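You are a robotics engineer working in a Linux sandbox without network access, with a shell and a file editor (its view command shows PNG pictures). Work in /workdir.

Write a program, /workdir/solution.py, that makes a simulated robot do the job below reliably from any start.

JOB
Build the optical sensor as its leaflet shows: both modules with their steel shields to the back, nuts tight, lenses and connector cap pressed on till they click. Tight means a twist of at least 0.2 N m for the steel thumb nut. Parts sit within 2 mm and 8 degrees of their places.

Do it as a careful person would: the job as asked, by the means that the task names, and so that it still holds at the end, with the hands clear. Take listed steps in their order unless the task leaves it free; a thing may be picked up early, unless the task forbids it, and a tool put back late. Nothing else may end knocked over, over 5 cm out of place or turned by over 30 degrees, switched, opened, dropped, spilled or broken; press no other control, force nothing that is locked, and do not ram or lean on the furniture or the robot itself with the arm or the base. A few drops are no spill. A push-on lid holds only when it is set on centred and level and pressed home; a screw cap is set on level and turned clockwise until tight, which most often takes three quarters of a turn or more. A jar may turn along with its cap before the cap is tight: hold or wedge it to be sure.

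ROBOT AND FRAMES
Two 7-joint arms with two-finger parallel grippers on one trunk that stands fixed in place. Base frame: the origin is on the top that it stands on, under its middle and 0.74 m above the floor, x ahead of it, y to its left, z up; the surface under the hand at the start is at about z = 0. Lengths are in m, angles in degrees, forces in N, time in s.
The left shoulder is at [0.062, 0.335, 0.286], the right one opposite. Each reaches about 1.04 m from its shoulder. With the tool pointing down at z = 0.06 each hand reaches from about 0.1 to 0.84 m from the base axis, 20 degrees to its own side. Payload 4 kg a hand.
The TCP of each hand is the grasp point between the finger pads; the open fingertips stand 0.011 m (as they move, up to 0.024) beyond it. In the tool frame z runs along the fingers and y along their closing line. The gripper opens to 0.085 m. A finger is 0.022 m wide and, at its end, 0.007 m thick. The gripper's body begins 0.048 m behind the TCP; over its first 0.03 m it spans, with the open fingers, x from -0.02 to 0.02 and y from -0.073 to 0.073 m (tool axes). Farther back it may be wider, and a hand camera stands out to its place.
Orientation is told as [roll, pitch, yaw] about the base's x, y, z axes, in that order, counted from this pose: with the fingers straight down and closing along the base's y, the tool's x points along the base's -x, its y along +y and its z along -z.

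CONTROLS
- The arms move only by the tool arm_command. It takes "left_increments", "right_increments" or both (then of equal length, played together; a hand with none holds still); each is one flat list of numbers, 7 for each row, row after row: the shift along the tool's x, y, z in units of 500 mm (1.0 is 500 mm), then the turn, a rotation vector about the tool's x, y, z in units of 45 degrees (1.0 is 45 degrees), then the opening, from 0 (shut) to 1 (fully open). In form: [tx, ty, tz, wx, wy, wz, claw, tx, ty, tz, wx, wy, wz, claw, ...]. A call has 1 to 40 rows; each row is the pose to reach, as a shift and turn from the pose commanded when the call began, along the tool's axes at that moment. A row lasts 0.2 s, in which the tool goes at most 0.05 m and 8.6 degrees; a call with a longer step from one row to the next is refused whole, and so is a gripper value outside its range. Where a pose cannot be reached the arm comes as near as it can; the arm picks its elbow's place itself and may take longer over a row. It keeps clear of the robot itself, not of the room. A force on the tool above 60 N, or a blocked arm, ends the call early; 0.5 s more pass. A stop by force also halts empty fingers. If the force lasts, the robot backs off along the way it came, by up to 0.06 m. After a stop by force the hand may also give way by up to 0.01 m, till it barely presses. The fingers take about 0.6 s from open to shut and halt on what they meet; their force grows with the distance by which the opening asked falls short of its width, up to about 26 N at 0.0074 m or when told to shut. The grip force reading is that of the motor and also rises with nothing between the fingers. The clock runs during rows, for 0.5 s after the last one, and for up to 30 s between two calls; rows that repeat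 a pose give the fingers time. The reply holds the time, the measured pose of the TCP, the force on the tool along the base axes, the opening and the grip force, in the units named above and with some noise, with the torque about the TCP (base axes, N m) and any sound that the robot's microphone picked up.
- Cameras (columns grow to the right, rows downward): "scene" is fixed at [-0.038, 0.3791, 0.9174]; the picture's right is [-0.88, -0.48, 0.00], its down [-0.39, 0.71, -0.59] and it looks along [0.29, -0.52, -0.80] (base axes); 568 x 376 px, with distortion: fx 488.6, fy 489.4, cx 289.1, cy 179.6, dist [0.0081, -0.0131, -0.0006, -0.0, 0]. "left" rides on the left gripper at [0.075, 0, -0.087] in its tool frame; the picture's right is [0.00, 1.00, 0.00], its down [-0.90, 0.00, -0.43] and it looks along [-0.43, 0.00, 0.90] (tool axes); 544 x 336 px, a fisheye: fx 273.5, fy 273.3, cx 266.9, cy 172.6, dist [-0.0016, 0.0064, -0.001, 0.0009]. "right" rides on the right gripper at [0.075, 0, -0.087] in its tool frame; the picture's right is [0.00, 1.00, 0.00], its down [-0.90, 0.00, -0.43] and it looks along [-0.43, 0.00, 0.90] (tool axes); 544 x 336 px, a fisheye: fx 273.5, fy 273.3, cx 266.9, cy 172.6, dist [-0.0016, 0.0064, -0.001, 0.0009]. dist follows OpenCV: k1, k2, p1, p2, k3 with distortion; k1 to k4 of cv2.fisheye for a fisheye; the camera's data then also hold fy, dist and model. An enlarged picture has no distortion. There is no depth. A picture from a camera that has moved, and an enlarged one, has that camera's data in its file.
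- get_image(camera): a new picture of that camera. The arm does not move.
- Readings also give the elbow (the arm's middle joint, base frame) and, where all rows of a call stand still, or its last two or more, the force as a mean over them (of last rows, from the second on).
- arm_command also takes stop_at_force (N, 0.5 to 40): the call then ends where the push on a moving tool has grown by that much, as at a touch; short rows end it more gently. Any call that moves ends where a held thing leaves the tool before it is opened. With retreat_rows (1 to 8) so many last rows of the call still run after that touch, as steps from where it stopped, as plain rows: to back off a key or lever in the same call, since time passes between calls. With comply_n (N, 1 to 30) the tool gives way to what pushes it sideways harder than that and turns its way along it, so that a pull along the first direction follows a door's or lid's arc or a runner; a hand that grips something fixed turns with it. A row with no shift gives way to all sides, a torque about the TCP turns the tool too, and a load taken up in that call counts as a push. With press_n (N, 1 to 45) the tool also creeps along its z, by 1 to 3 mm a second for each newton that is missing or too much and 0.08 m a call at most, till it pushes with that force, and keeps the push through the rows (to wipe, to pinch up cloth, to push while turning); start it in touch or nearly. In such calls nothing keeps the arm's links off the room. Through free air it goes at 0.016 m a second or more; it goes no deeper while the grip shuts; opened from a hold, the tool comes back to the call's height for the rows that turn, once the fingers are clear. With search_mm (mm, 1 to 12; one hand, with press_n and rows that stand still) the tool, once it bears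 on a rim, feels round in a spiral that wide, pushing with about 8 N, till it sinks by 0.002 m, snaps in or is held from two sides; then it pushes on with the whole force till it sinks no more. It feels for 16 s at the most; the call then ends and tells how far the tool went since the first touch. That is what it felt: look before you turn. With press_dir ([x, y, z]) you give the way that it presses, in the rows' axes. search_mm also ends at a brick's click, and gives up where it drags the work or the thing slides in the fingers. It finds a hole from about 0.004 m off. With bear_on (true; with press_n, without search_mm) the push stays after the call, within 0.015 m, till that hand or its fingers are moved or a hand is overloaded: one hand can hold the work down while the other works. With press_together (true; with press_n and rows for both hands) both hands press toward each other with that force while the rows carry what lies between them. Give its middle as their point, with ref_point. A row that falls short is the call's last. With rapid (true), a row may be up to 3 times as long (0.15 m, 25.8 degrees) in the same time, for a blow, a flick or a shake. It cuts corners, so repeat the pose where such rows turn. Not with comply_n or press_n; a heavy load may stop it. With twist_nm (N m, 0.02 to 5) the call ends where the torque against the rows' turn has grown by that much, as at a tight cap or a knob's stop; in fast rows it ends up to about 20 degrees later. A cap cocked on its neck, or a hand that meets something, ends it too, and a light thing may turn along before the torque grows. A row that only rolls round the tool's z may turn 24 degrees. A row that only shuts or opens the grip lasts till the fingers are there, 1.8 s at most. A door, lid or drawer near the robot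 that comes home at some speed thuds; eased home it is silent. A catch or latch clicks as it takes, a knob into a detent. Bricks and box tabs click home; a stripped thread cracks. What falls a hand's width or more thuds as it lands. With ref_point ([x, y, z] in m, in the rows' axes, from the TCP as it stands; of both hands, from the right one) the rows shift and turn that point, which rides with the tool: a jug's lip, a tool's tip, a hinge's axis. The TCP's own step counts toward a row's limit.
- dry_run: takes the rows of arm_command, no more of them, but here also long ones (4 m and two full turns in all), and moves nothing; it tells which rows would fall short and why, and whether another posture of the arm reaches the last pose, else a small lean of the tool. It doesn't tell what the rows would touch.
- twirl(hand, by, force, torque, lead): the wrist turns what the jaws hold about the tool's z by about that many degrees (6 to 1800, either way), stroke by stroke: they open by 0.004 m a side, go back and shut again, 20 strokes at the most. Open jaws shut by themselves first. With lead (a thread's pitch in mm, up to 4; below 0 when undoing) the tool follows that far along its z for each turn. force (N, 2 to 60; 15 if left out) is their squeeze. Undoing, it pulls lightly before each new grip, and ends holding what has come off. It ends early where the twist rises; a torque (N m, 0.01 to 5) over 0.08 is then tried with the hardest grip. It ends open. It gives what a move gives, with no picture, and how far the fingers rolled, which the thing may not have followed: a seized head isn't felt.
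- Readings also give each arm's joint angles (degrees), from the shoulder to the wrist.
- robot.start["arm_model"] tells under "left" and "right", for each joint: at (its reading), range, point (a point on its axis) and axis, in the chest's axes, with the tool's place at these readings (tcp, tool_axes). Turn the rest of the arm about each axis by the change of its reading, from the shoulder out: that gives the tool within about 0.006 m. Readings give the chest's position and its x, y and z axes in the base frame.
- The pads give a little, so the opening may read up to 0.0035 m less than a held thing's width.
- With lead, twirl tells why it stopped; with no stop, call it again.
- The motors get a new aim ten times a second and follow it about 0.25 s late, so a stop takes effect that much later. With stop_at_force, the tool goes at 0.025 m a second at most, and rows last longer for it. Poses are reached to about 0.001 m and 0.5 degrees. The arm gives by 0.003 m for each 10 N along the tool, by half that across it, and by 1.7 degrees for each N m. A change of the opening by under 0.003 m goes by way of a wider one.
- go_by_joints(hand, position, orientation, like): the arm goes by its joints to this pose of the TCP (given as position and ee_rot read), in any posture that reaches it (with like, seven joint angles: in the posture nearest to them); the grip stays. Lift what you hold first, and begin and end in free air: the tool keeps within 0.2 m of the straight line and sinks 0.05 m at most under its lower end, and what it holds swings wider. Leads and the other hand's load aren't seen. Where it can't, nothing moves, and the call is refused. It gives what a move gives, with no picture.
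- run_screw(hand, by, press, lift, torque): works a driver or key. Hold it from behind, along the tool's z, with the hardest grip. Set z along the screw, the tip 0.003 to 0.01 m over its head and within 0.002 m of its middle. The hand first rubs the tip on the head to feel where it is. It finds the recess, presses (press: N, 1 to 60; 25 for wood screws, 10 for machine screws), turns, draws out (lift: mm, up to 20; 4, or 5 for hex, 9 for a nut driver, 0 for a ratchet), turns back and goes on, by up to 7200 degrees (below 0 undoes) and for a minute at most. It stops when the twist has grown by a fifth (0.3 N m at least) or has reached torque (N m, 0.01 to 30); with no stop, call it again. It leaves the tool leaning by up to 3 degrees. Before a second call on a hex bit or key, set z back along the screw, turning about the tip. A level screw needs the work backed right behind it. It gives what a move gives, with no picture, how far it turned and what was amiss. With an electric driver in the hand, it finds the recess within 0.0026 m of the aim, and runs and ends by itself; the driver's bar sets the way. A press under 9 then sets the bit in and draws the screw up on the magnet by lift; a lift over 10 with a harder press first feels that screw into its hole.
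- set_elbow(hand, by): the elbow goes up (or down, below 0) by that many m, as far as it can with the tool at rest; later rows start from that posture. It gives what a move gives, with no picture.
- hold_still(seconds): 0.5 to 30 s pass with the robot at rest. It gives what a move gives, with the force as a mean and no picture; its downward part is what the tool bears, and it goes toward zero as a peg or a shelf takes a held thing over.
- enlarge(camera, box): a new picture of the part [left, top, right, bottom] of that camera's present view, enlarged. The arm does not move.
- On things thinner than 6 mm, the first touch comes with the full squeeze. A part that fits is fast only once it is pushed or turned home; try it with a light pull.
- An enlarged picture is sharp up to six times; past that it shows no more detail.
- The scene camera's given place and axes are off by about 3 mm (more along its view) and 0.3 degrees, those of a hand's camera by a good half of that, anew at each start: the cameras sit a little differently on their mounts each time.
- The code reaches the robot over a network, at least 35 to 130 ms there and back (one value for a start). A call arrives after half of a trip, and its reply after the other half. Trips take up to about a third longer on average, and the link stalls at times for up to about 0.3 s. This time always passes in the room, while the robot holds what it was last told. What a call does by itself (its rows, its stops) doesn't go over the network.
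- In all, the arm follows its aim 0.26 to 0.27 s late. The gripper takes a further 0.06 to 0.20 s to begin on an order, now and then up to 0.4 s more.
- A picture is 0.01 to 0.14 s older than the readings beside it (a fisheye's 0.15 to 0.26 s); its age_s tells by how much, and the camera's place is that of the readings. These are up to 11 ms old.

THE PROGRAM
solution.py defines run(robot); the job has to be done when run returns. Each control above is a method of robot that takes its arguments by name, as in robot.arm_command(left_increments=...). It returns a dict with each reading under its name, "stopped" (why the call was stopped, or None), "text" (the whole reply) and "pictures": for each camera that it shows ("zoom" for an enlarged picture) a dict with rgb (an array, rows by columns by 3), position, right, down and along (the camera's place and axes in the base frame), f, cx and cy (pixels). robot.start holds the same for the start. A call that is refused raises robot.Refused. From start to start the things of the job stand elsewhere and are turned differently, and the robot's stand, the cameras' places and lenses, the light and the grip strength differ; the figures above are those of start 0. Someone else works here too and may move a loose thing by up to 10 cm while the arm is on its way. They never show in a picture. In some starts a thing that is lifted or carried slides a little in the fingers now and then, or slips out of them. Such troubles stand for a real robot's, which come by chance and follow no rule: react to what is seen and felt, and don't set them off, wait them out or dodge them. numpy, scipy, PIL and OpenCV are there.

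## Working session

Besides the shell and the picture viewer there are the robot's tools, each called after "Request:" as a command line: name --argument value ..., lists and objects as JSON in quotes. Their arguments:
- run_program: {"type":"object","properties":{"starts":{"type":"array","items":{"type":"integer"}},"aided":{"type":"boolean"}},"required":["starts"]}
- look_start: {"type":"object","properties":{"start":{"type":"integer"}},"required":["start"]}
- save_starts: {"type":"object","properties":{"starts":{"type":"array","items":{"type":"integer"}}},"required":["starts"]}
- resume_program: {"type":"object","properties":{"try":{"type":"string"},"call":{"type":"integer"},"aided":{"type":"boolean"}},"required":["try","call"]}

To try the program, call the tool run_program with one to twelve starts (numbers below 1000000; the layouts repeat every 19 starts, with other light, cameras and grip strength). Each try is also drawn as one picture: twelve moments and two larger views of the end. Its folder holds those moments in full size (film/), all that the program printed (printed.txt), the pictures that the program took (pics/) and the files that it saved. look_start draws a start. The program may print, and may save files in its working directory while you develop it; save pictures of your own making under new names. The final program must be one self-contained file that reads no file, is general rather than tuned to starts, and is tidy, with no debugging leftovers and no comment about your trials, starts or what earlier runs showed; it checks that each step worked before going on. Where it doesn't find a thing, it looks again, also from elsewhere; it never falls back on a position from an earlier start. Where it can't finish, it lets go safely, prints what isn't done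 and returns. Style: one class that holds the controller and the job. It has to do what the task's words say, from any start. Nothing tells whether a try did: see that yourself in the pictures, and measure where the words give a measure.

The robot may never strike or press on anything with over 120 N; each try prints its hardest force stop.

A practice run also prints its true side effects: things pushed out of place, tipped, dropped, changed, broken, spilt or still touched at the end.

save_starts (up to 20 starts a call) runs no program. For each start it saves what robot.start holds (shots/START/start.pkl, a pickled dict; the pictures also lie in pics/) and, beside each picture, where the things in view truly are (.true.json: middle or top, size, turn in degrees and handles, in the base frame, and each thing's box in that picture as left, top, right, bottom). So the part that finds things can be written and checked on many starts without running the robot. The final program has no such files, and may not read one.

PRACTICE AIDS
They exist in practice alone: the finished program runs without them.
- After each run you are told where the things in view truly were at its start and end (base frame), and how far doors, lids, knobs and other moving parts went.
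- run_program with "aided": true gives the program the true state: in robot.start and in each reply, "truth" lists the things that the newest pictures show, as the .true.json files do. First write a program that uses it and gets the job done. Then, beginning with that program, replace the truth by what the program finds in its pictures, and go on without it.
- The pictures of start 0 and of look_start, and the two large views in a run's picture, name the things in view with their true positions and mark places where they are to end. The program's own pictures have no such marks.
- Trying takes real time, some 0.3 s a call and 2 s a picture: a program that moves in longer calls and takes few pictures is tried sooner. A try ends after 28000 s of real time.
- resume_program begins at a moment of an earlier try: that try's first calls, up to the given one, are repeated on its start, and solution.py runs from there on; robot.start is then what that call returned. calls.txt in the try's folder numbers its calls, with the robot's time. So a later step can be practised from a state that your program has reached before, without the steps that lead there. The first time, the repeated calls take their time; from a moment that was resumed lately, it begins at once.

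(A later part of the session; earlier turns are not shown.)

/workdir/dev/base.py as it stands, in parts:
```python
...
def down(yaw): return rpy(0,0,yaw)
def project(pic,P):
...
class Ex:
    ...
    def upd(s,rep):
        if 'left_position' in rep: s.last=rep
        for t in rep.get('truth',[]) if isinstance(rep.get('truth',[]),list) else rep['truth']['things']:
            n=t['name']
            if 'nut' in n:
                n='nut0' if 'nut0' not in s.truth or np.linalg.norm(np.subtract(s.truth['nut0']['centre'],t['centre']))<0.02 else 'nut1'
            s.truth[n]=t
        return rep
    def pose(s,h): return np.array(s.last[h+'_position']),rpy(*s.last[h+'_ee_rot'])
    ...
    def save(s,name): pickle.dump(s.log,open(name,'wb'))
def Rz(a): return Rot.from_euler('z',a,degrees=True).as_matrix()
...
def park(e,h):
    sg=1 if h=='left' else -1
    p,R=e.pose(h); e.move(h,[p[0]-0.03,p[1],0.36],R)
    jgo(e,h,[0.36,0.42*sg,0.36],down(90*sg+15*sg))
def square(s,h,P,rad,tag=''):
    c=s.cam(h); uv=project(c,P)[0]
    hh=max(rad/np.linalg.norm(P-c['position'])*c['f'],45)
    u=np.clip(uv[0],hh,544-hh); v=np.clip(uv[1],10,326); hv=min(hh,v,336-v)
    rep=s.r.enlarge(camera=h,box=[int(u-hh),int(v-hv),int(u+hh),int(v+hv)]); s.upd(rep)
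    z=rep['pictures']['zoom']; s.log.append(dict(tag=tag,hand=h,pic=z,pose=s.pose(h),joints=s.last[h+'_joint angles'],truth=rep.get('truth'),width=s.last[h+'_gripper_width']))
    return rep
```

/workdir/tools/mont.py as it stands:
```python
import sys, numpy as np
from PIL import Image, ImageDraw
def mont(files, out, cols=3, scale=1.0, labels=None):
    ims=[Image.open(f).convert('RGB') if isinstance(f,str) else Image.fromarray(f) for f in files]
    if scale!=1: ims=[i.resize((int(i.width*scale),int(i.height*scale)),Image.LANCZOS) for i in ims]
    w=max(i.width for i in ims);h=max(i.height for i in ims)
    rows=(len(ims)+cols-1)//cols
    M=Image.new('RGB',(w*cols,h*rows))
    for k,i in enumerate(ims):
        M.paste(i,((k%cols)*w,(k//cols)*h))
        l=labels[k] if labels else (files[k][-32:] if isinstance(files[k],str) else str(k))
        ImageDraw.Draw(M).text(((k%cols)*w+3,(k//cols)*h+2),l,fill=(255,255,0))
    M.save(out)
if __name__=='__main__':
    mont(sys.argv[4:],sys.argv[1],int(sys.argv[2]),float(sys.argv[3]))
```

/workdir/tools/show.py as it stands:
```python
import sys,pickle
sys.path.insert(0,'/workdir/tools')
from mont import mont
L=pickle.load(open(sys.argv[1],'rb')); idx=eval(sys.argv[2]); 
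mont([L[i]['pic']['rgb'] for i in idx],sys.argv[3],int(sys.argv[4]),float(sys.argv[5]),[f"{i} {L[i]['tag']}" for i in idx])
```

View /workdir/out/m1.png

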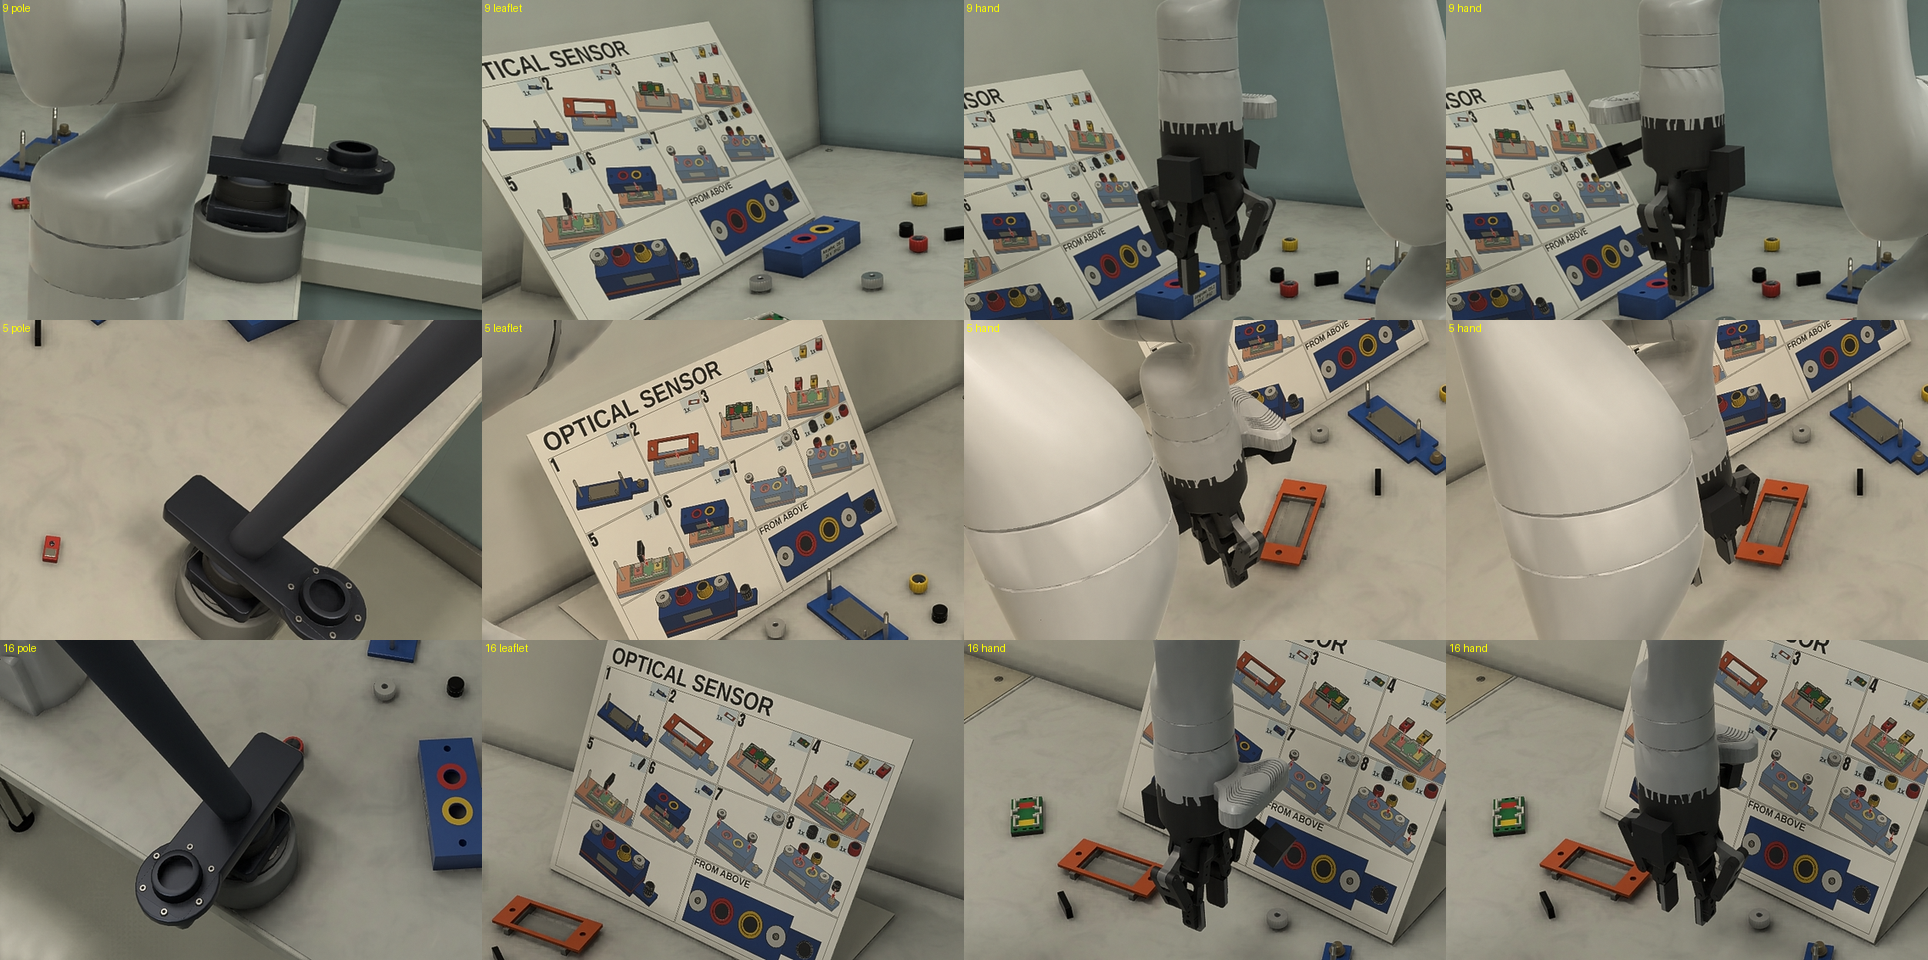

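```bash
cd /workdir; ls shots/0 shots/0/pics; python3 - <<'E'
import json,glob,pickle,numpy as np
for s in range(19):
    T={}
    for f in glob.glob(f'shots/{s}/pics/*.true.json'):
        d=json.load(open(f)); d=d if isinstance(d,list) else d.get('things',d)
        for t in d:
            k=t['name'].replace('sensor ','').replace(' module','').replace(' lens barrel','B').replace('steel thumb ','').replace('connector ','').replace('orange ','').replace('light ','').replace(' emitter','M').replace(' receiver','M')
            T[(k,round(t['centre'][0],2) if 'nut' in k else 0)]=t
    print(s,' '.join(f"{k[0]}({t['centre'][0]*1000:.0f},{t['centre'][1]*1000:.0f},{t['yaw']:.0f})" for k,t in sorted(T.items()) if k[0]!='gasket rest'))
E
```

```text
shots/0:
pics
start.pkl

shots/0/pics:
000_left.json
000_left.png
000_left.true.json
000_right.json
000_right.png
000_right.true.json
000_scene.json
000_scene.png
000_scene.true.json
0 baffle(377,128,164) base(372,-174,-137) cap(180,-255,157) circuit board(334,237,-51) gasket(307,25,-100) hood(459,-464,-134) leaflet(633,-108,-90) nut(153,-138,122) nut(299,-425,6) redB(232,-299,-30) redM(216,-102,159) yellowB(446,-294,39) yellowM(103,59,103)
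1 baffle(390,26,67) base(163,-30,156) cap(248,-435,122) circuit board(102,163,-133) gasket(278,145,-80) hood(325,-204,157) leaflet(533,-83,-90) nut(203,-227,-48) nut(317,-76,72) redB(123,-138,-87) redM(144,264,-50) yellowB(204,-287,-99) yellowM(151,90,-82)
2 baffle(379,-64,54) base(378,-415,-45) cap(459,-70,149) circuit board(169,14,93) gasket(460,95,-117) hood(456,-200,111) leaflet(635,-104,-90) nut(242,-544,-68) nut(309,-218,15) redB(164,-283,69) redM(353,-147,-162) yellowB(184,-234,145) yellowM(115,233,162)
3 baffle(306,88,120) base(410,-82,-79) cap(245,-27,63) circuit board(171,236,-83) gasket(307,185,-75) hood(265,-274,31) leaflet(587,27,-90) nut(252,-375,-4) nut(354,-479,10) redB(300,15,169) redM(315,351,51) yellowB(296,-402,-82) yellowM(116,80,-179)
4 baffle(307,131,58) base(429,-176,119) cap(269,-148,-122) circuit board(481,97,-109) gasket(396,25,-90) hood(112,-152,41) leaflet(632,-149,-90) nut(270,-243,-96) nut(405,-466,-112) redB(506,-420,-173) redM(223,-102,122) yellowB(240,-300,83) yellowM(117,105,83)
5 baffle(375,-105,46) base(419,-191,177) cap(375,-274,155) circuit board(514,147,-144) gasket(398,18,-55) hood(198,-355,74) leaflet(630,-157,-88) nut(388,-542,-2) nut(495,-110,-152) redB(315,-274,-106) redM(153,87,38) yellowB(431,-296,-151) yellowM(239,140,148)
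6 baffle(121,243,178) base(311,167,-77) cap(391,223,83) circuit board(367,422,108) gasket(464,370,-80) hood(442,25,121) leaflet(632,151,-90) nut(191,223,-59) nut(300,-141,-133) redB(135,-115,128) redM(334,289,70) yellowB(227,-68,139) yellowM(397,121,115)
7 baffle(277,345,112) base(234,59,-32) cap(386,-276,164) circuit board(164,309,-154) gasket(319,214,-88) hood(295,-366,28) leaflet(524,-2,-91) nut(181,-323,-173) nut(205,-454,121) redB(278,-213,15) redM(190,183,-168) yellowB(249,-105,-9) yellowM(427,250,170)
8 baffle(203,-91,-66) base(415,-208,-23) cap(121,-103,161) circuit board(304,-76,73) gasket(401,16,-73) hood(236,-307,26) leaflet(626,-171,-91) nut(247,-159,-102) nut(318,-494,-142) redB(443,-522,-126) redM(436,-96,-54) yellowB(216,-428,30) yellowM(149,93,-28)
9 baffle(324,-155,133) base(251,-194,-94) cap(391,-145,-175) circuit board(413,175,70) gasket(299,202,-82) hood(468,-35,-95) leaflet(632,51,-90) nut(358,26,136) nut(471,77,-160) redB(354,-99,148) redM(227,-43,120) yellowB(427,-272,-149) yellowM(193,309,108)
10 baffle(97,24,-175) base(351,61,-146) cap(286,-76,140) circuit board(260,472,136) gasket(404,218,-100) hood(390,-233,-93) leaflet(567,59,-93) nut(112,-63,-140) nut(376,-113,-90) redB(207,33,-171) redM(190,139,126) yellowB(402,-342,-65) yellowM(216,396,-41)
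11 baffle(426,213,-57) base(433,-163,-2) cap(309,-317,52) circuit board(376,-64,62) gasket(419,57,-90) hood(304,-496,18) leaflet(632,-149,-90) nut(351,19,-7) nut(386,-408,-122) redB(412,-314,165) redM(343,-258,-122) yellowB(243,-374,166) yellowM(274,196,148)
12 baffle(180,236,-60) base(367,-169,-148) cap(304,-272,92) circuit board(199,-176,154) gasket(368,155,-100) hood(389,-474,116) leaflet(579,4,-92) nut(264,-328,177) nut(421,-339,136) redB(225,-272,152) redM(319,-70,-168) yellowB(502,-280,-128) yellowM(359,-21,-139)
13 baffle(333,-373,70) base(315,-168,-172) cap(398,-263,36) circuit board(156,64,-166) gasket(316,21,-101) hood(197,-404,39) leaflet(604,-86,-89) nut(206,-290,119) nut(229,-75,-73) redB(448,-196,28) redM(164,-208,-115) yellowB(449,-434,172) yellowM(315,261,-34)
14 baffle(124,89,27) base(240,3,-112) cap(199,163,-85) circuit board(160,-147,-90) gasket(324,217,-89) hood(283,-391,40) leaflet(508,1,-83) nut(75,-202,-41) nut(137,144,64) redB(307,-129,104) redM(267,320,62) yellowB(285,-192,0) yellowM(155,378,-145)
15 baffle(317,-98,44) base(440,80,70) cap(292,-52,-99) circuit board(240,501,-128) gasket(449,398,-72) hood(118,5,-123) leaflet(630,156,-91) nut(197,108,0) nut(473,-94,47) redB(393,-153,-46) redM(455,297,5) yellowB(453,-202,3) yellowM(197,286,48)
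16 baffle(339,356,146) base(366,25,19) cap(285,-88,105) circuit board(453,513,-139) gasket(419,345,-86) hood(149,-150,-146) leaflet(594,201,-96) nut(240,-20,79) nut(444,131,-70) redB(120,26,-109) redM(307,144,-4) yellowB(400,-86,-173) yellowM(295,218,8)
17 baffle(125,183,113) base(183,19,24) cap(218,-335,-60) circuit board(-5,147,29) gasket(340,56,-67) hood(305,-216,-74) leaflet(532,-49,-90) nut(307,-107,63) nut(353,-117,-170) redB(237,-85,154) redM(124,109,88) yellowB(-7,-270,-13) yellowM(259,185,-154)
18 baffle(200,-245,-104) base(259,-23,69) cap(232,-369,-36) circuit board(158,252,-86) gasket(329,155,-109) hood(396,-194,85) leaflet(574,68,-91) nut(298,-413,-174) nut(312,-203,-14) redB(242,-308,-29) redM(89,182,-45) yellowB(278,-472,-128) yellowM(113,73,150)
```

```bash
cd /workdir; cat > dev/m0.py <<'E'
def tip(w): return (10.8+np.sqrt(57.5**2-(w*500-5.5)**2)-44)/1000
class M(Ex):
    def __init__(s,robot):
        super().__init__(robot); s.cmd={h:s.pose(h) for h in ('left','right')}; s.n={'left':0,'right':0}
        s.scene=pickle.load(open('/workdir/shots/11/start.pkl','rb'))['pictures']['scene'] if 'scene' not in robot.start.get('pictures',{}) else robot.start['pictures']['scene']
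        if not s.lens: s.lens=pickle.load(open('/workdir/shots/11/start.pkl','rb'))['pictures']
    def rows(s,h,p,R,grip=None,step=0.045,ang=8.):
        p0,Ra=s.cmd[h]; d=Ra.T@(np.asarray(p)-p0); w=Rot.from_matrix(Ra.T@R).as_rotvec()
        n=max(1,int(np.ceil(max(np.linalg.norm(d)/step,np.degrees(np.linalg.norm(w))/ang))))
        g=s.grip[h] if grip is None else grip
        return [[*(d*k/n/0.5),*(np.degrees(w)*k/n/45),g] for k in range(1,n+1)]
    def sync(s,h): s.cmd[h]=s.pose(h); s.n[h]=1
    def move(s,h,p,R,grip=None,step=0.045,ang=8.,hold=0,**kw):
        rows=s.rows(h,p,R,grip,step,ang); rows+= [rows[-1]]*hold
        assert len(rows)<=40
        s.grip[h]=rows[-1][-1]
        rep=s.upd(s.r.arm_command(**{h+'_increments':[float(v) for r in rows for v in r]},**kw))
        pm,Rm=s.pose(h); p=np.asarray(p,float)
        if rep['stopped'] or np.linalg.norm(pm-p)>0.004 or set(kw)-{'stop_at_force'}: s.sync(h)
        else:
            s.n[h]=min(s.n[h]+1,6); g=1/s.n[h]
            s.cmd[h]=(p+g*(pm-p),R@Rot.from_rotvec(g*Rot.from_matrix(R.T@Rm).as_rotvec()).as_matrix())
        return rep
    def say(s,h,tag,rep=None):
        L=s.last; txt=''
        if rep:
            txt=' | '.join(l for l in rep['text'].split('\n') if not any(l.startswith(k) for k in ('left_','right_','t:','chest','truth')))[:400]
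        print(f"{tag}: t={L['t']:.0f} p={np.round(np.array(L[h+'_position'])*1000,1)} r={L[h+'_ee_rot']} F={L[h+'_contact_force']} T={L[h+'_torque']} w={L[h+'_gripper_width']} g={L[h+'_finger_force']} {txt}")
    def look(s,P,rad,tag):
        c=s.scene; H,W=c['rgb'].shape[:2]
        uv=project(c,P)[0]; hh=max(32,rad/np.linalg.norm(P-c['position'])*c['f'])
        b=[max(0,int(uv[0]-hh*1.5)),max(0,int(uv[1]-hh)),min(W,int(uv[0]+hh*1.5)),min(H,int(uv[1]+hh))]
        r=s.upd(s.r.enlarge(camera='scene',box=b)); s.log.append(dict(tag=tag,pic=r['pictures']['zoom'],truth=r.get('truth')))
    def goto(s,h,p,yaw):
        sg=1 if h=='left' else -1
        p0,Ra=s.cmd[h]; y0=np.degrees(np.arctan2(-Ra[0,1],Ra[1,1]))
        def un(p,y):
            az=np.degrees(np.arctan2(p[1]-0.33*sg,p[0]-0.06)); return az+(y-az)%360
        a,b=un(p0,y0),un(p,yaw); n=int(abs(a-b)//120)+1
        for k in range(1,n+1): rep=s.move(h,p0+(np.asarray(p)-p0)*k/n,down(a+(b-a)*k/n),step=0.03)
        return rep
    def rel(s,h,p,yaw):
        sg=1 if h=='left' else -1
        return abs((yaw-np.degrees(np.arctan2(p[1]-0.33*sg,p[0]-0.06)))%360-180)
    def xy(s,n): return np.array(s.truth[n]['centre'][:2]),s.truth[n]['yaw']
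    def base(s):
        c,y=s.xy('sensor base'); return c-0.0195*Rz(y)[:2,0],y
    def pick(s,h,name,w,ztip,opts,tgt):
        c,y=s.xy(name); b,by=s.base()
        if opts is None: off=(by-y); y0=None
        best=min(opts,key=lambda o:max(s.rel(h,c,y+o),s.rel(h,b,by+o)))
        op=min(1,(w+0.014)/0.085); z=ztip+tip(w)
        s.grip[h]=op; s.goto(h,[*c,0.12],y+best); R=down(y+best)
        s.move(h,[*c,z+0.02],R,step=0.02); square(s,h,np.array([*c,ztip]),0.04+w/2,'pre '+name)
        rep=s.move(h,[*c,z],R,step=0.003,stop_at_force=3); s.say(h,'down '+name,rep)
        rep=s.move(h,*s.cmd[h],grip=0,hold=2); s.say(h,'shut',rep)
        pm,Rm=s.pose(h)
        rep=s.move(h,[*c,0.13],R,step=0.02); s.say(h,'up',rep)
        square(s,h,s.pose(h)[0]-[0,0,0.02],0.04+w/2,'held '+name)
        d=Rz(-y)[:2,:2]@(pm[:2]-c); d[0 if best%180==90 else 1]=0
        return best,d,pm[2]
    def over(s,h,off,d,tgt,z):
        b,by=s.base(); p=b+Rz(by)[:2,:2]@(np.array(tgt)/1000+d)
        s.goto(h,[*p,0.13],by+off); R=down(by+off); s.move(h,[*p,z],R,step=0.015); s.say(h,'over'); return p,R
    def release(s,h,w,tag):
        rep=s.move(h,*s.cmd[h],grip=min(1,(w+0.008)/0.085),hold=2); s.say(h,'open',rep)
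        p,R=s.cmd[h]; s.move(h,[*p[:2],0.13],R,step=0.02); b,by=s.base()
        square(s,h,np.array([*b,0.02]),0.08,'done '+tag)
        print({k:(t['centre'],t['yaw']) for k,t in s.truth.items() if tag in k or 'base' in k})
E
cat > dev/m1.py <<'E'
def run(robot):
    e=M(robot); h='right'
    for a in ('left','right'): park(e,a); e.sync(a)
    for a in ('scene','left','right'): e.upd(robot.get_image(camera=a))
    e.goto(h,[0.36,-0.2,0.25],-90)
    try:
        for name,w,z0,zt,opts,tgt,ztop,zend in (('orange gasket',0.056,0.010,0.0007,(0,180),(0,0),0.060,0.008),
              ('circuit board',0.040,0,0.002,(0,180),(0,0),0.026,0.0114),
              ('red emitter module',0.015,0,0.003,(90,270),(-19,0),0.028,0.0164),
              ('yellow receiver module',0.026,0,0.003,(0,180),(19,0),0.028,0.0164),
              ('light baffle',0.008,0,0.008,(90,270),(0,0),0.028,0.0164),
              ('sensor hood',0.056,0,0.012,(0,180),(0,0),0.060,0.013)):
            off,d,zg=e.pick(h,name,w,z0+zt,opts,tgt); dz=zg-z0
            p,R=e.over(h,off,d,tgt,ztop+dz)
            square(e,h,e.pose(h)[0]-[0,0,0.03],0.07,'over '+name)
            rep=e.move(h,[*p,zend+dz-0.002],R,step=0.002,stop_at_force=4); e.say(h,'insert',rep)
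            print('bottom at',round((e.pose(h)[0][2]-dz)*1000,1),'want',zend*1000)
            e.release(h,w,name)
    finally: e.save('m1.pkl')
E
cat dev/base.py dev/m0.py dev/m1.py > solution.py
```

```text
(no output)
```

Request:
run_program --starts '[11]' --aided true

```text
start 11: the program ran to its end; ended at 146 s after 94 calls; force stops 0; side effects: none; picture: runs/010_start11/film.png
truly, at the start (base frame, m): sensor base middle [0.433, -0.163, 0.028], turned -2.0 degrees; orange gasket middle [0.419, 0.057, 0.013], turned -90.0 degrees; circuit board middle [0.376, -0.064, 0.006], turned 62.0 degrees; light baffle middle [0.426, 0.213, 0.009], turned -57.0 degrees; sensor hood middle [0.304, -0.496, 0.015], turned 18.0 degrees; red emitter module middle [0.343, -0.258, 0.005], turned -122.0 degrees; yellow receiver module middle [0.274, 0.196, 0.005], turned 148.0 degrees; red lens barrel middle [0.412, -0.314, 0.009], turned 165.0 degrees; steel thumb nut middle [0.386, -0.408, 0.008], turned -122.0 degrees; yellow lens barrel middle [0.243, -0.374, 0.009], turned 166.0 degrees; steel thumb nut middle [0.351, 0.019, 0.008], turned -7.0 degrees; connector cap middle [0.309, -0.317, 0.009], turned 52.0 degrees; sensor leaflet middle [0.632, -0.149, 0.133], turned -90.0 degrees; gasket rest middle [0.419, 0.057, 0.005], turned -90.0 degrees
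truly, at the end (base frame, m): sensor base middle [0.433, -0.163, 0.028], turned -2.0 degrees; orange gasket middle [0.414, -0.162, 0.011], turned -2.0 degrees; circuit board middle [0.414, -0.162, 0.018], turned -3.0 degrees; light baffle middle [0.414, -0.163, 0.029], turned -3.0 degrees; sensor hood middle [0.413, -0.162, 0.028], turned -1.0 degrees; red emitter module middle [0.395, -0.161, 0.025], turned -3.0 degrees; yellow receiver module middle [0.432, -0.163, 0.025], turned -3.0 degrees; red lens barrel middle [0.412, -0.314, 0.009], turned 165.0 degrees; steel thumb nut middle [0.386, -0.408, 0.008], turned -122.0 degrees; yellow lens barrel middle [0.243, -0.374, 0.009], turned 166.0 degrees; steel thumb nut middle [0.351, 0.019, 0.008], turned -7.0 degrees; connector cap middle [0.309, -0.317, 0.009], turned 52.0 degrees; sensor leaflet middle [0.632, -0.149, 0.133], turned -90.0 degrees; gasket rest middle [0.419, 0.057, 0.005], turned -90.0 degrees
ints allow a turn about the tool's z of: [170.0, -220.0]
shut: t=111 p=[426.6 213.3  30.8] r=[-0.1, -0.1, -147.3] F=[-0.7, 0.7, 0.8] T=[0.01, -0.01, 0.0] w=0.0079 g=23.9 right joints allow a turn about the tool's z of: [170.0, -220.0]
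up: t=112 p=[424.9 212.3 129. ] r=[0.3, 0.0, -146.9] F=[0.5, -0.2, -1.2] T=[-0.01, 0.01, 0.0] w=0.0079 g=24.1 right joints allow a turn about the tool's z of: [170.0, -220.0]
over: t=117 p=[ 413.9 -161.9   58.6] r=[-0.1, -0.1, -92.1] F=[-0.5, -1.1, -0.6] T=[-0.03, -0.01, 0.01] w=0.0079 g=23.6 
insert: t=119 p=[ 414.2 -161.9   50.9] r=[-0.1, -0.1, -92.1] F=[0.0, -0.2, 0.2] T=[0.02, 0.0, 0.0] w=0.0079 g=24.1 right joints allow a turn about the tool's z of: [300.0, -180.0] | stopped in row 7 (right hand): the force on the tool changed by as much as was asked; the commanded pose now lies on the row's line, as far along as the tool got
bottom at 20.1 want 16.400000000000002
open: t=121 p=[ 414.6 -161.5   53.2] r=[-0.1, 0.0, -92.0] F=[0.8, -0.3, 5.6] T=[0.0, 0.08, 0.02] w=0.0155 g=0.3 right joints allow a turn about the tool's z of: [300.0, -180.0]
{'sensor base': ([0.433, -0.163, 0.028], -2.0), 'light baffle': ([0.414, -0.163, 0.029], -3.0)}
down sensor hood: t=129 p=[ 304.4 -495.9   31. ] r=[-0.1, 0.2, -162.0] F=[-0.7, -0.7, -0.2] T=[0.02, -0.02, 0.02] w=0.0707 g=0.2 right joints allow a turn about the tool's z of: [300.0, -200.0]
shut: t=130 p=[ 303.9 -495.9   31.1] r=[0.0, -0.2, -162.1] F=[1.0, 0.3, 0.0] T=[-0.02, 0.08, 0.0] w=0.0559 g=23.2 right joints allow a turn about the tool's z of: [300.0, -200.0]
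up: t=132 p=[ 304.8 -496.   129.8] r=[0.2, -0.1, -162.0] F=[0.1, 0.2, -2.4] T=[0.0, -0.02, 0.01] w=0.0559 g=23.8 right joints allow a turn about the tool's z of: [320.0, -210.0]
over: t=136 p=[ 413.5 -162.5   90.6] r=[0.1, -0.1, 178.3] F=[0.6, -0.5, -1.2] T=[0.05, -0.03, -0.01] w=0.0559 g=23.4 
insert: t=142 p=[ 413.5 -162.1   44.2] r=[0.1, -0.1, 178.3] F=[0.8, 0.8, -1.4] T=[0.05, 0.03, -0.01] w=0.0559 g=24.0 right joints allow a turn about the tool's z of: [210.0, -270.0] | stopped in row 25 (right hand): the force on the tool changed by as much as was asked; the commanded pose now lies on the row's line, as far along as the tool got
bottom at 13.1 want 13.0
open: t=144 p=[ 413.5 -162.2   44.1] r=[0.0, -0.1, 178.3] F=[-0.8, 1.3, 0.1] T=[-0.02, 0.01, 0.02] w=0.064 g=0.0 right joints allow a turn about the tool's z of: [210.0, -270.0]
{'sensor base': ([0.433, -0.163, 0.028], -2.0), 'sensor hood': ([0.413, -0.162, 0.028], -1.0)}
```

```bash
cd /workdir; sed -e 's/right joints allow a turn[^|]*//' -e 's/; the commanded pose now.*//' runs/010_start11/printed.txt | cut -c1-230 | head -48; python3 tools/show.py runs/010_start11/m1.pkl "range(24)" out/m1.png 6 0.6
```

```text
down orange gasket: t=23 p=[419.2  57.3  30.5] r=[0.1, -0.3, 90.0] F=[-0.3, -0.7, -0.4] T=[0.01, 0.02, 0.02] w=0.0698 g=0.1 
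shut: t=25 p=[418.5  58.1  30.8] r=[-0.2, 0.0, 90.0] F=[-0.5, 0.4, 0.9] T=[0.0, 0.0, -0.02] w=0.0559 g=24.1 
up: t=26 p=[418.2  56.5 129.3] r=[0.1, 0.1, 90.0] F=[-0.7, 0.0, -0.1] T=[-0.01, 0.0, -0.03] w=0.0559 g=24.0 
over: t=31 p=[ 411.7 -163.2   80.8] r=[0.2, -0.1, 177.9] F=[0.1, 0.2, -0.1] T=[0.02, 0.02, -0.04] w=0.0559 g=23.6 
insert: t=38 p=[ 412.6 -162.4   28.8] r=[0.1, -0.1, 177.9] F=[-0.5, -0.4, 0.4] T=[0.05, 0.03, -0.01] w=0.0559 g=23.9 | stopped in row 28 (right hand): the force on the tool changed by as much as was asked
bottom at 8.0 want 8.0
open: t=39 p=[ 412.6 -162.4   28.8] r=[0.1, -0.1, 177.9] F=[-0.4, 0.4, 0.2] T=[0.02, 0.0, 0.04] w=0.0635 g=0.0 
{'sensor base': ([0.433, -0.163, 0.028], -2.0), 'orange gasket': ([0.414, -0.162, 0.011], -2.0)}
down circuit board: t=47 p=[375.2 -63.8  24.6] r=[0.0, 0.0, -117.9] F=[-0.6, -0.3, -0.1] T=[0.04, -0.01, 0.0] w=0.054 g=0.1 
shut: t=49 p=[375.3 -63.9  24.7] r=[0.0, 0.0, -117.9] F=[0.2, -1.0, 0.3] T=[-0.02, 0.02, -0.07] w=0.0401 g=23.7 
up: t=50 p=[375.4 -64.6 130.5] r=[0.0, 0.1, -117.9] F=[0.0, 1.0, -0.2] T=[-0.02, 0.01, 0.0] w=0.0401 g=23.4 
over: t=55 p=[ 413.4 -162.4   50.4] r=[-0.2, 0.1, 177.8] F=[-0.5, 0.1, -0.4] T=[0.0, -0.02, -0.02] w=0.0401 g=23.9 
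insert: t=58 p=[ 413.4 -162.3   36.8] r=[-0.2, 0.1, 177.8] F=[0.6, 0.3, 0.2] T=[-0.02, 0.04, 0.0] w=0.0401 g=23.9 | stopped in row 9 (right hand): the force on the tool changed by as much as was asked
bottom at 12.1 want 11.4
open: t=59 p=[ 413.4 -162.3   36.7] r=[-0.2, 0.1, 177.8] F=[0.1, 0.5, 0.4] T=[0.01, 0.01, -0.05] w=0.048 g=0.1 
{'sensor base': ([0.433, -0.163, 0.028], -2.0), 'circuit board': ([0.414, -0.162, 0.018], -2.0)}
down red emitter module: t=66 p=[ 342.6 -258.3   27.7] r=[0.4, 0.0, 148.2] F=[-0.3, -0.2, -0.7] T=[0.0, 0.01, -0.05] w=0.0295 g=0.1 
shut: t=67 p=[ 342.5 -258.2   27.7] r=[0.4, 0.0, 148.2] F=[-0.2, -1.1, 0.3] T=[-0.01, 0.0, -0.03] w=0.0153 g=23.4 
up: t=69 p=[ 343.  -258.1  130.6] r=[0.0, -0.3, 148.2] F=[1.1, 0.0, -0.3] T=[-0.03, 0.05, -0.01] w=0.0153 g=23.6 
over: t=74 p=[ 394.5 -161.9   55.1] r=[-0.1, 0.0, -91.7] F=[-0.3, 0.1, -0.2] T=[0.0, 0.0, 0.04] w=0.0153 g=23.8 
insert: t=76 p=[ 394.4 -161.6   48.1] r=[-0.1, 0.0, -91.7] F=[-0.8, -0.5, 0.0] T=[-0.01, 0.01, -0.01] w=0.0153 g=23.6 | stopped in row 6 (right hand): the force on the tool changed by as much as was asked
bottom at 20.4 want 16.400000000000002
open: t=78 p=[ 394.4 -161.6   48.1] r=[-0.1, 0.0, -91.7] F=[-0.2, 0.9, -1.0] T=[0.04, 0.04, -0.02] w=0.0231 g=0.0 
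{'sensor base': ([0.433, -0.163, 0.028], -2.0), 'red emitter module': ([0.394, -0.161, 0.025], -2.0)}
down yellow receiver module: t=87 p=[275.  195.7  25.9] r=[0.0, 0.1, -32.3] F=[0.9, -0.4, -1.3] T=[0.02, 0.0, -0.02] w=0.0401 g=0.0 
shut: t=88 p=[275.  195.7  26. ] r=[0.1, 0.2, -32.3] F=[0.1, 0.6, 0.1] T=[0.03, 0.03, 0.03] w=0.0257 g=24.1 
up: t=90 p=[274.4 195.7 130.5] r=[0.1, 0.2, -32.3] F=[-0.3, 0.5, -0.6] T=[0.03, 0.01, 0.01] w=0.0257 g=24.1 
over: t=97 p=[ 432.3 -162.1   53.4] r=[-0.2, 0.1, 178.2] F=[-1.2, -0.4, -0.4] T=[0.02, 0.01, -0.04] w=0.0257 g=23.6 
insert: t=99 p=[ 432.3 -162.2   47.7] r=[-0.2, 0.1, 178.3] F=[0.1, -0.1, 1.1] T=[-0.03, 0.0, -0.01] w=0.0257 g=23.8 | stopped in row 6 (right hand): the force on the tool changed by as much as was asked
bottom at 21.7 want 16.400000000000002
open: t=100 p=[ 432.3 -162.3   47.7] r=[-0.2, 0.1, 178.3] F=[0.5, 0.2, 0.1] T=[0.03, 0.01, 0.05] w=0.0341 g=0.1 
{'sensor base': ([0.433, -0.163, 0.028], -2.0), 'yellow receiver module': ([0.433, -0.162, 0.025], -2.0)}
down light baffle: t=109 p=[426.6 213.2  30.4] r=[-0.1, -0.2, -147.4] F=[0.3, -0.4, -0.3] T=[0.06, 0.01, 0.0] w=0.0222 g=0.0 
shut: t=111 p=[426.6 213.3  30.8] r=[-0.1, -0.1, -147.3] F=[-0.7, 0.7, 0.8] T=[0.01, -0.01, 0.0] w=0.0079 g=23.9 
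up: t=112 p=[424.9 212.3 129. ] r=[0.3, 0.0, -146.9] F=[0.5, -0.2, -1.2] T=[-0.01, 0.01, 0.0] w=0.0079 g=24.1 
over: t=117 p=[ 413.9 -161.9   58.6] r=[-0.1, -0.1, -92.1] F=[-0.5, -1.1, -0.6] T=[-0.03, -0.01, 0.01] w=0.0079 g=23.6 
insert: t=119 p=[ 414.2 -161.9   50.9] r=[-0.1, -0.1, -92.1] F=[0.0, -0.2, 0.2] T=[0.02, 0.0, 0.0] w=0.0079 g=24.1 | stopped in row 7 (right hand): the force on the tool changed by as much as was asked
bottom at 20.1 want 16.400000000000002
open: t=121 p=[ 414.6 -161.5   53.2] r=[-0.1, 0.0, -92.0] F=[0.8, -0.3, 5.6] T=[0.0, 0.08, 0.02] w=0.0155 g=0.3 
{'sensor base': ([0.433, -0.163, 0.028], -2.0), 'light baffle': ([0.414, -0.163, 0.029], -3.0)}
down sensor hood: t=129 p=[ 304.4 -495.9   31. ] r=[-0.1, 0.2, -162.0] F=[-0.7, -0.7, -0.2] T=[0.02, -0.02, 0.02] w=0.0707 g=0.2 
shut: t=130 p=[ 303.9 -495.9   31.1] r=[0.0, -0.2, -162.1] F=[1.0, 0.3, 0.0] T=[-0.02, 0.08, 0.0] w=0.0559 g=23.2 
up: t=132 p=[ 304.8 -496.   129.8] r=[0.2, -0.1, -162.0] F=[0.1, 0.2, -2.4] T=[0.0, -0.02, 0.01] w=0.0559 g=23.8 
over: t=136 p=[ 413.5 -162.5   90.6] r=[0.1, -0.1, 178.3] F=[0.6, -0.5, -1.2] T=[0.05, -0.03, -0.01] w=0.0559 g=23.4 
insert: t=142 p=[ 413.5 -162.1   44.2] r=[0.1, -0.1, 178.3] F=[0.8, 0.8, -1.4] T=[0.05, 0.03, -0.01] w=0.0559 g=24.0 | stopped in row 25 (right hand): the force on the tool changed by as much as was asked
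bottom at 13.1 want 13.0
open: t=144 p=[ 413.5 -162.2   44.1] r=[0.0, -0.1, 178.3] F=[-0.8, 1.3, 0.1] T=[-0.02, 0.01, 0.02] w=0.064 g=0.0 
{'sensor base': ([0.433, -0.163, 0.028], -2.0), 'sensor hood': ([0.413, -0.162, 0.028], -1.0)}
```

View /workdir/out/m1.png

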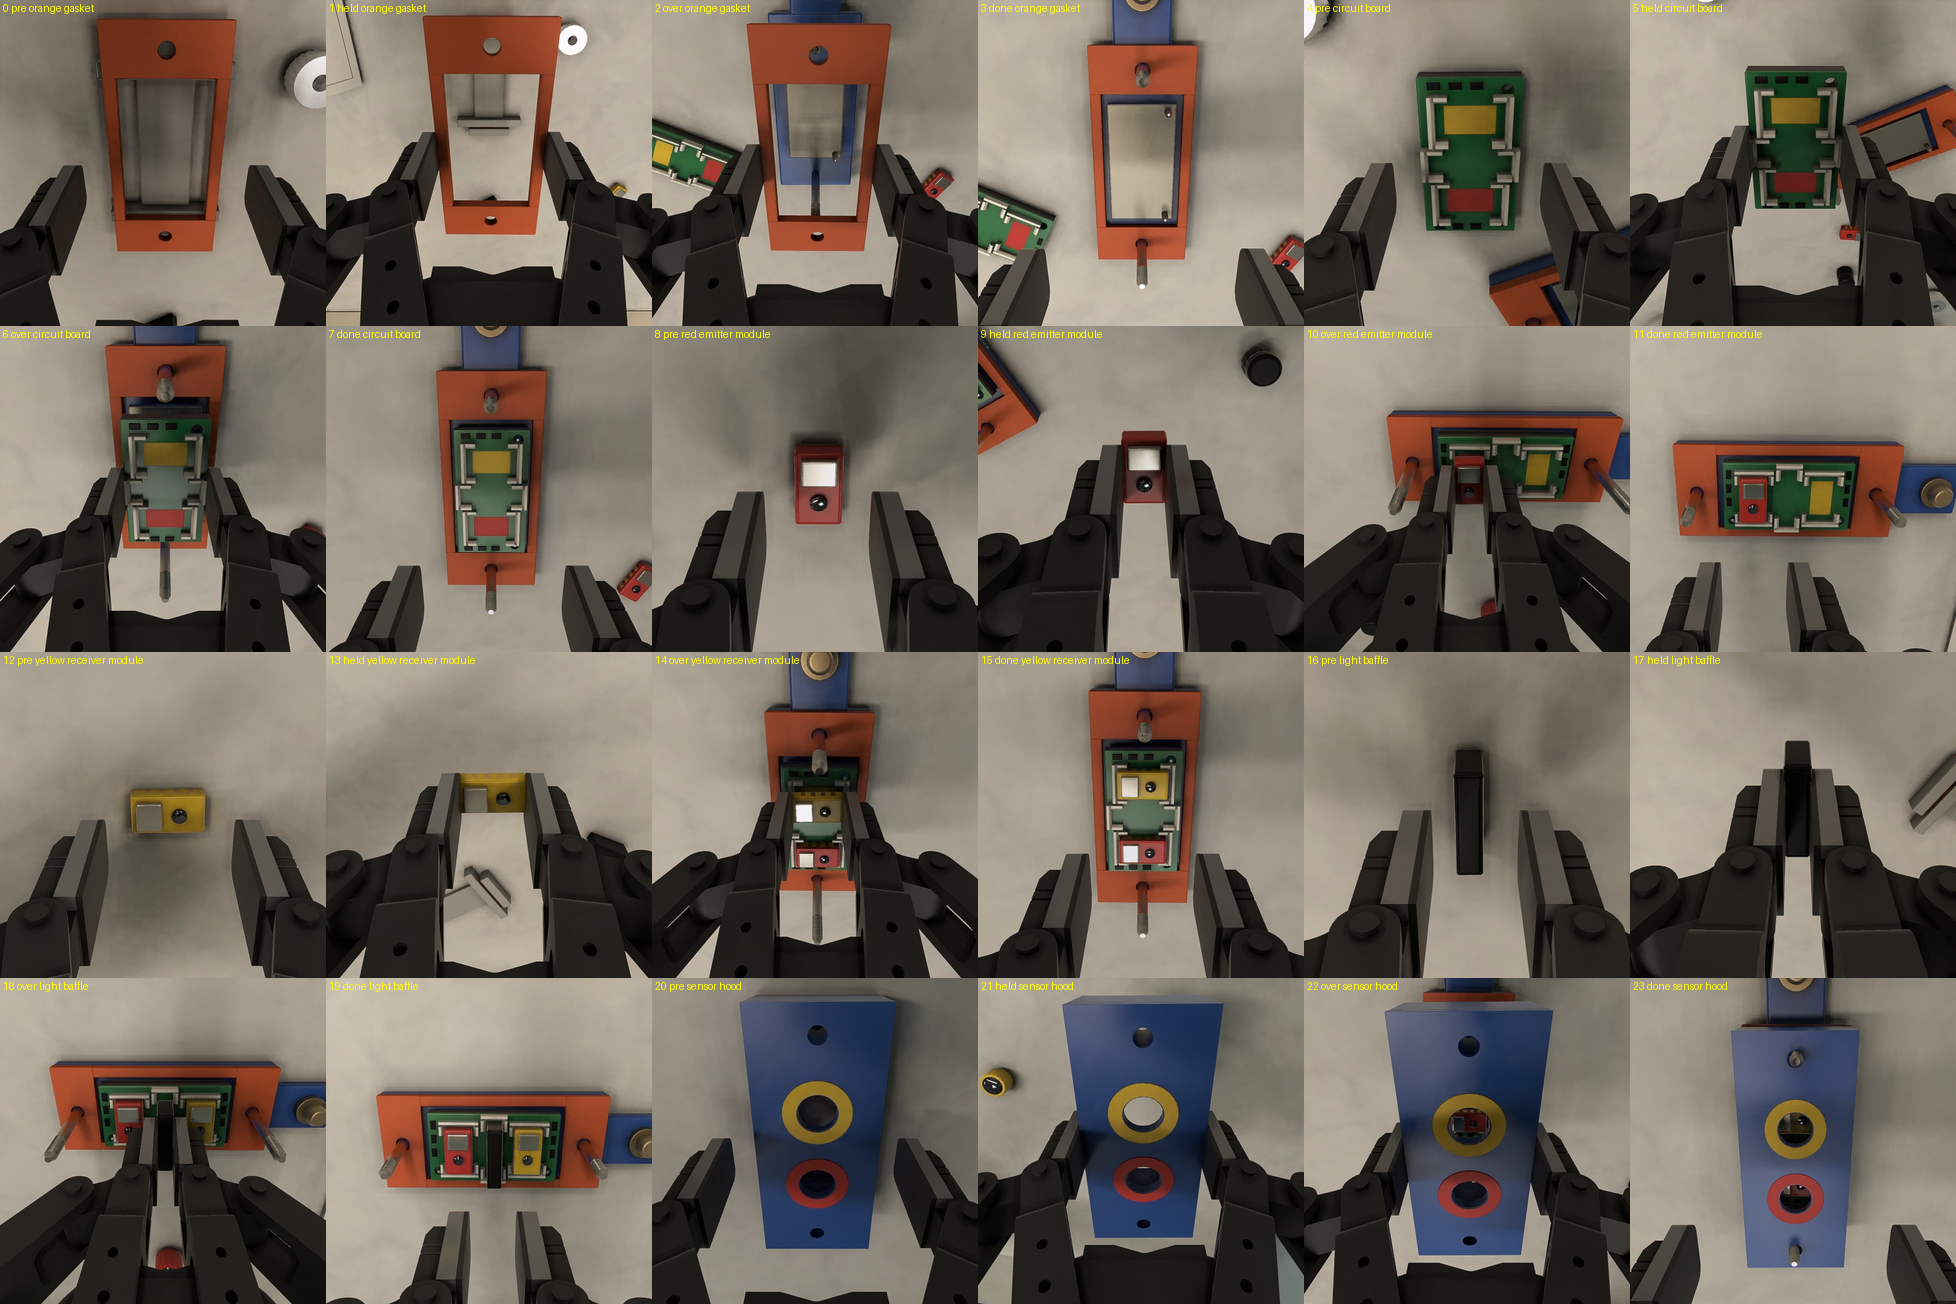

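```bash
cd /workdir; tail -4 runs/010_start11/calls.txt | cut -c1-200; cat > dev/m2.py <<'E'
def run(robot):
    e=M(robot); h='right'; e.grip[h]=0.75
    e.truth={}
    for n,c,y in (('sensor base',(0.433,-0.163),-2),('nutA',(0.386,-0.408),0),('nutB',(0.351,0.019),0),('red lens barrel',(0.412,-0.314),0),('connector cap',(0.309,-0.317),0)):
        e.truth[n]=dict(centre=[*c,0],yaw=y)
    def rnd(name,w,zt,tgt,ztop):
        c,_=e.xy(name); e.truth[name]['yaw']=-2
        off,d,zg=e.pick(h,name,w,zt,(0,180),tgt)
        p,R=e.over(h,off,d,tgt,ztop+zg); square(e,h,e.pose(h)[0]-[0,0,0.03],0.05,'over '+name)
        rep=e.move(h,[*p,ztop+zg-0.03],R,step=0.002,stop_at_force=3); e.say(h,'insert',rep)
        print('bottom at',round((e.pose(h)[0][2]-zg)*1000,1)); square(e,h,e.pose(h)[0]-[0,0,0.03],0.05,'on '+name)
        return zg
    try:
        zg=rnd('nutA',0.024,0.004,(-52,0),0.061)
        for k in range(3):
            rep=e.upd(robot.twirl(hand=h,by=1800,force=15,torque=0.3,lead=1.0)); e.sync(h); e.say(h,'twirl',rep); print(rep['text'][-500:] if k==0 else '')
            print('bottom at',round((e.pose(h)[0][2]-zg)*1000,1)); square(e,h,e.pose(h)[0]-[0,0,0.03],0.06,'twirled')
            print([(t['name'],t['centre'],t['yaw']) for t in e.log[-1]['truth'] if 'nut' in t['name'] or 'base' in t['name']])
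            if 'twist' in rep['text'] or 'tight' in rep['text']: break
        e.grip[h]=e.last[h+'_gripper_width']/0.085
        p,R=e.cmd[h]; e.move(h,[*p[:2],0.13],R,step=0.02)
        for name,w,tgt,zt in (('red lens barrel',0.024,(-19,0),0.05),('connector cap',0.02,(88,0),0.026)):
            zg=rnd(name,w,0.007,tgt,zt)
            for f in (8,15,25):
                rep=e.move(h,*e.cmd[h],hold=8,press_n=f); e.say(h,'press %d'%f,rep); print('bottom at',round((e.pose(h)[0][2]-zg)*1000,1))
                if 'click' in rep['text']: break
            e.release(h,w,name)
    finally: e.save('m2.pkl')
E
cat dev/base.py dev/m0.py dev/m2.py > solution.py
```

```text
91 142.3 s arm_command
92 143.7 s arm_command
93 145.3 s arm_command
94 145.4 s enlarge
```

Request:
resume_program --try "010_start11" --call 93 --aided true

```text
start 11: the program ran to its end; ended at 400 s after 55 calls; force stops 0; side effects: none; picture: runs/011_start11/film.png
truly, at the start (base frame, m): sensor base middle [0.433, -0.163, 0.028], turned -2.0 degrees; orange gasket middle [0.419, 0.057, 0.013], turned -90.0 degrees; circuit board middle [0.376, -0.064, 0.006], turned 62.0 degrees; light baffle middle [0.426, 0.213, 0.009], turned -57.0 degrees; sensor hood middle [0.304, -0.496, 0.015], turned 18.0 degrees; red emitter module middle [0.343, -0.258, 0.005], turned -122.0 degrees; yellow receiver module middle [0.274, 0.196, 0.005], turned 148.0 degrees; red lens barrel middle [0.412, -0.314, 0.009], turned 165.0 degrees; steel thumb nut middle [0.386, -0.408, 0.008], turned -122.0 degrees; yellow lens barrel middle [0.243, -0.374, 0.009], turned 166.0 degrees; steel thumb nut middle [0.351, 0.019, 0.008], turned -7.0 degrees; connector cap middle [0.309, -0.317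, 0.009], turned 52.0 degrees; sensor leaflet middle [0.632, -0.149, 0.133], turned -90.0 degrees; gasket rest middle [0.419, 0.057, 0.005], turned -90.0 degrees
truly, at the end (base frame, m): sensor base middle [0.433, -0.162, 0.028], turned -3.0 degrees; orange gasket middle [0.413, -0.162, 0.01], turned -3.0 degrees; circuit board middle [0.414, -0.161, 0.018], turned -3.0 degrees; light baffle middle [0.414, -0.161, 0.029], turned -3.0 degrees; sensor hood middle [0.413, -0.161, 0.028], turned -2.0 degrees; red emitter module middle [0.394, -0.161, 0.025], turned -3.0 degrees; yellow receiver module middle [0.433, -0.162, 0.025], turned -3.0 degrees; red lens barrel middle [0.394, -0.16, 0.049], turned 165.0 degrees; steel thumb nut middle [0.362, -0.159, 0.05], turned -146.0 degrees; yellow lens barrel middle [0.243, -0.374, 0.009], turned 166.0 degrees; steel thumb nut middle [0.351, 0.019, 0.008], turned -7.0 degrees; connector cap middle [0.221, -0.286, 0.009], turned 36.0 degrees; sensor leaflet middle [0.632, -0.149, 0.133], turned -90.0 degrees; gasket rest middle [0.419, 0.057, 0.005], turned -90.0 degrees
.15, 0.01] w=0.0236 g=24.0 right joints allow a turn about the tool's z of: [210.0, -270.0]
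bottom at 39.5
press 25: t=369 p=[ 395.8 -160.3   67. ] r=[0.0, 0.0, 176.9] F=[-7.3, -4.1, 25.3] T=[-0.16, 0.12, -0.06] w=0.0236 g=23.4 right joints allow a turn about the tool's z of: [210.0, -270.0]
bottom at 36.0
open: t=371 p=[ 396.  -160.1   68.1] r=[-0.1, -0.1, 177.0] F=[0.6, 1.0, 0.2] T=[-0.01, 0.0, -0.04] w=0.0316 g=0.1 right joints allow a turn about the tool's z of: [210.0, -270.0] | heard: pop
{'sensor base': ([0.433, -0.162, 0.028], -3.0), 'red lens barrel': ([0.394, -0.16, 0.049], 165.0)}
down connector cap: t=378 p=[ 309.6 -316.8   31.1] r=[-0.2, 0.0, 178.0] F=[0.1, 0.3, 0.1] T=[0.02, -0.02, -0.02] w=0.0341 g=0.0 right joints allow a turn about the tool's z of: [250.0, -260.0]
shut: t=380 p=[ 309.6 -316.8   31.1] r=[-0.2, 0.0, 178.0] F=[-0.2, -0.5, 0.6] T=[0.05, -0.03, 0.0] w=0.0001 g=19.4 right joints allow a turn about the tool's z of: [250.0, -260.0]
up: t=381 p=[ 309.9 -317.   130.3] r=[-0.2, 0.1, 178.0] F=[0.6, 0.1, -0.2] T=[-0.01, 0.0, 0.0] w=0.0001 g=19.4 right joints allow a turn about the tool's z of: [270.0, -280.0]
over: t=386 p=[ 502.  -165.4   56.4] r=[0.0, -0.3, 177.0] F=[-0.2, 0.9, -1.0] T=[0.0, 0.01, 0.01] w=0.0001 g=19.9 
insert: t=388 p=[ 501.9 -166.1   44.8] r=[0.0, -0.2, 177.0] F=[0.1, 0.6, 0.4] T=[-0.01, 0.01, -0.01] w=0.0001 g=13.7 right joints allow a turn about the tool's z of: [200.0, -250.0] | stopped in row 8 (right hand): the force on the tool changed by as much as was asked; the commanded pose now lies on the row's line, as far along as the tool got
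bottom at 13.7
press 8: t=391 p=[ 501.9 -166.1   44.8] r=[0.0, -0.2, 177.0] F=[-2.8, -0.2, 9.1] T=[0.0, 0.07, 0.0] w=0.0001 g=13.7 right joints allow a turn about the tool's z of: [200.0, -250.0]
bottom at 13.7
press 15: t=393 p=[ 501.9 -166.1   44.8] r=[0.0, -0.2, 177.0] F=[-4.1, -3.0, 17.1] T=[-0.05, 0.1, 0.03] w=0.0001 g=13.9 right joints allow a turn about the tool's z of: [200.0, -250.0]
bottom at 13.7
press 25: t=396 p=[ 501.9 -166.1   44.7] r=[-0.1, -0.2, 177.0] F=[-7.3, -2.3, 24.0] T=[-0.07, 0.14, 0.04] w=0.0001 g=13.9 right joints allow a turn about the tool's z of: [200.0, -250.0]
bottom at 13.6
open: t=398 p=[ 501.9 -166.2   44.7] r=[0.0, -0.3, 177.0] F=[0.0, -0.3, -0.1] T=[-0.04, -0.02, 0.01] w=0.0282 g=0.0 right joints allow a turn about the tool's z of: [200.0, -250.0]
{'sensor base': ([0.433, -0.162, 0.028], -3.0), 'connector cap': ([0.221, -0.286, 0.009], 36.0)}
```

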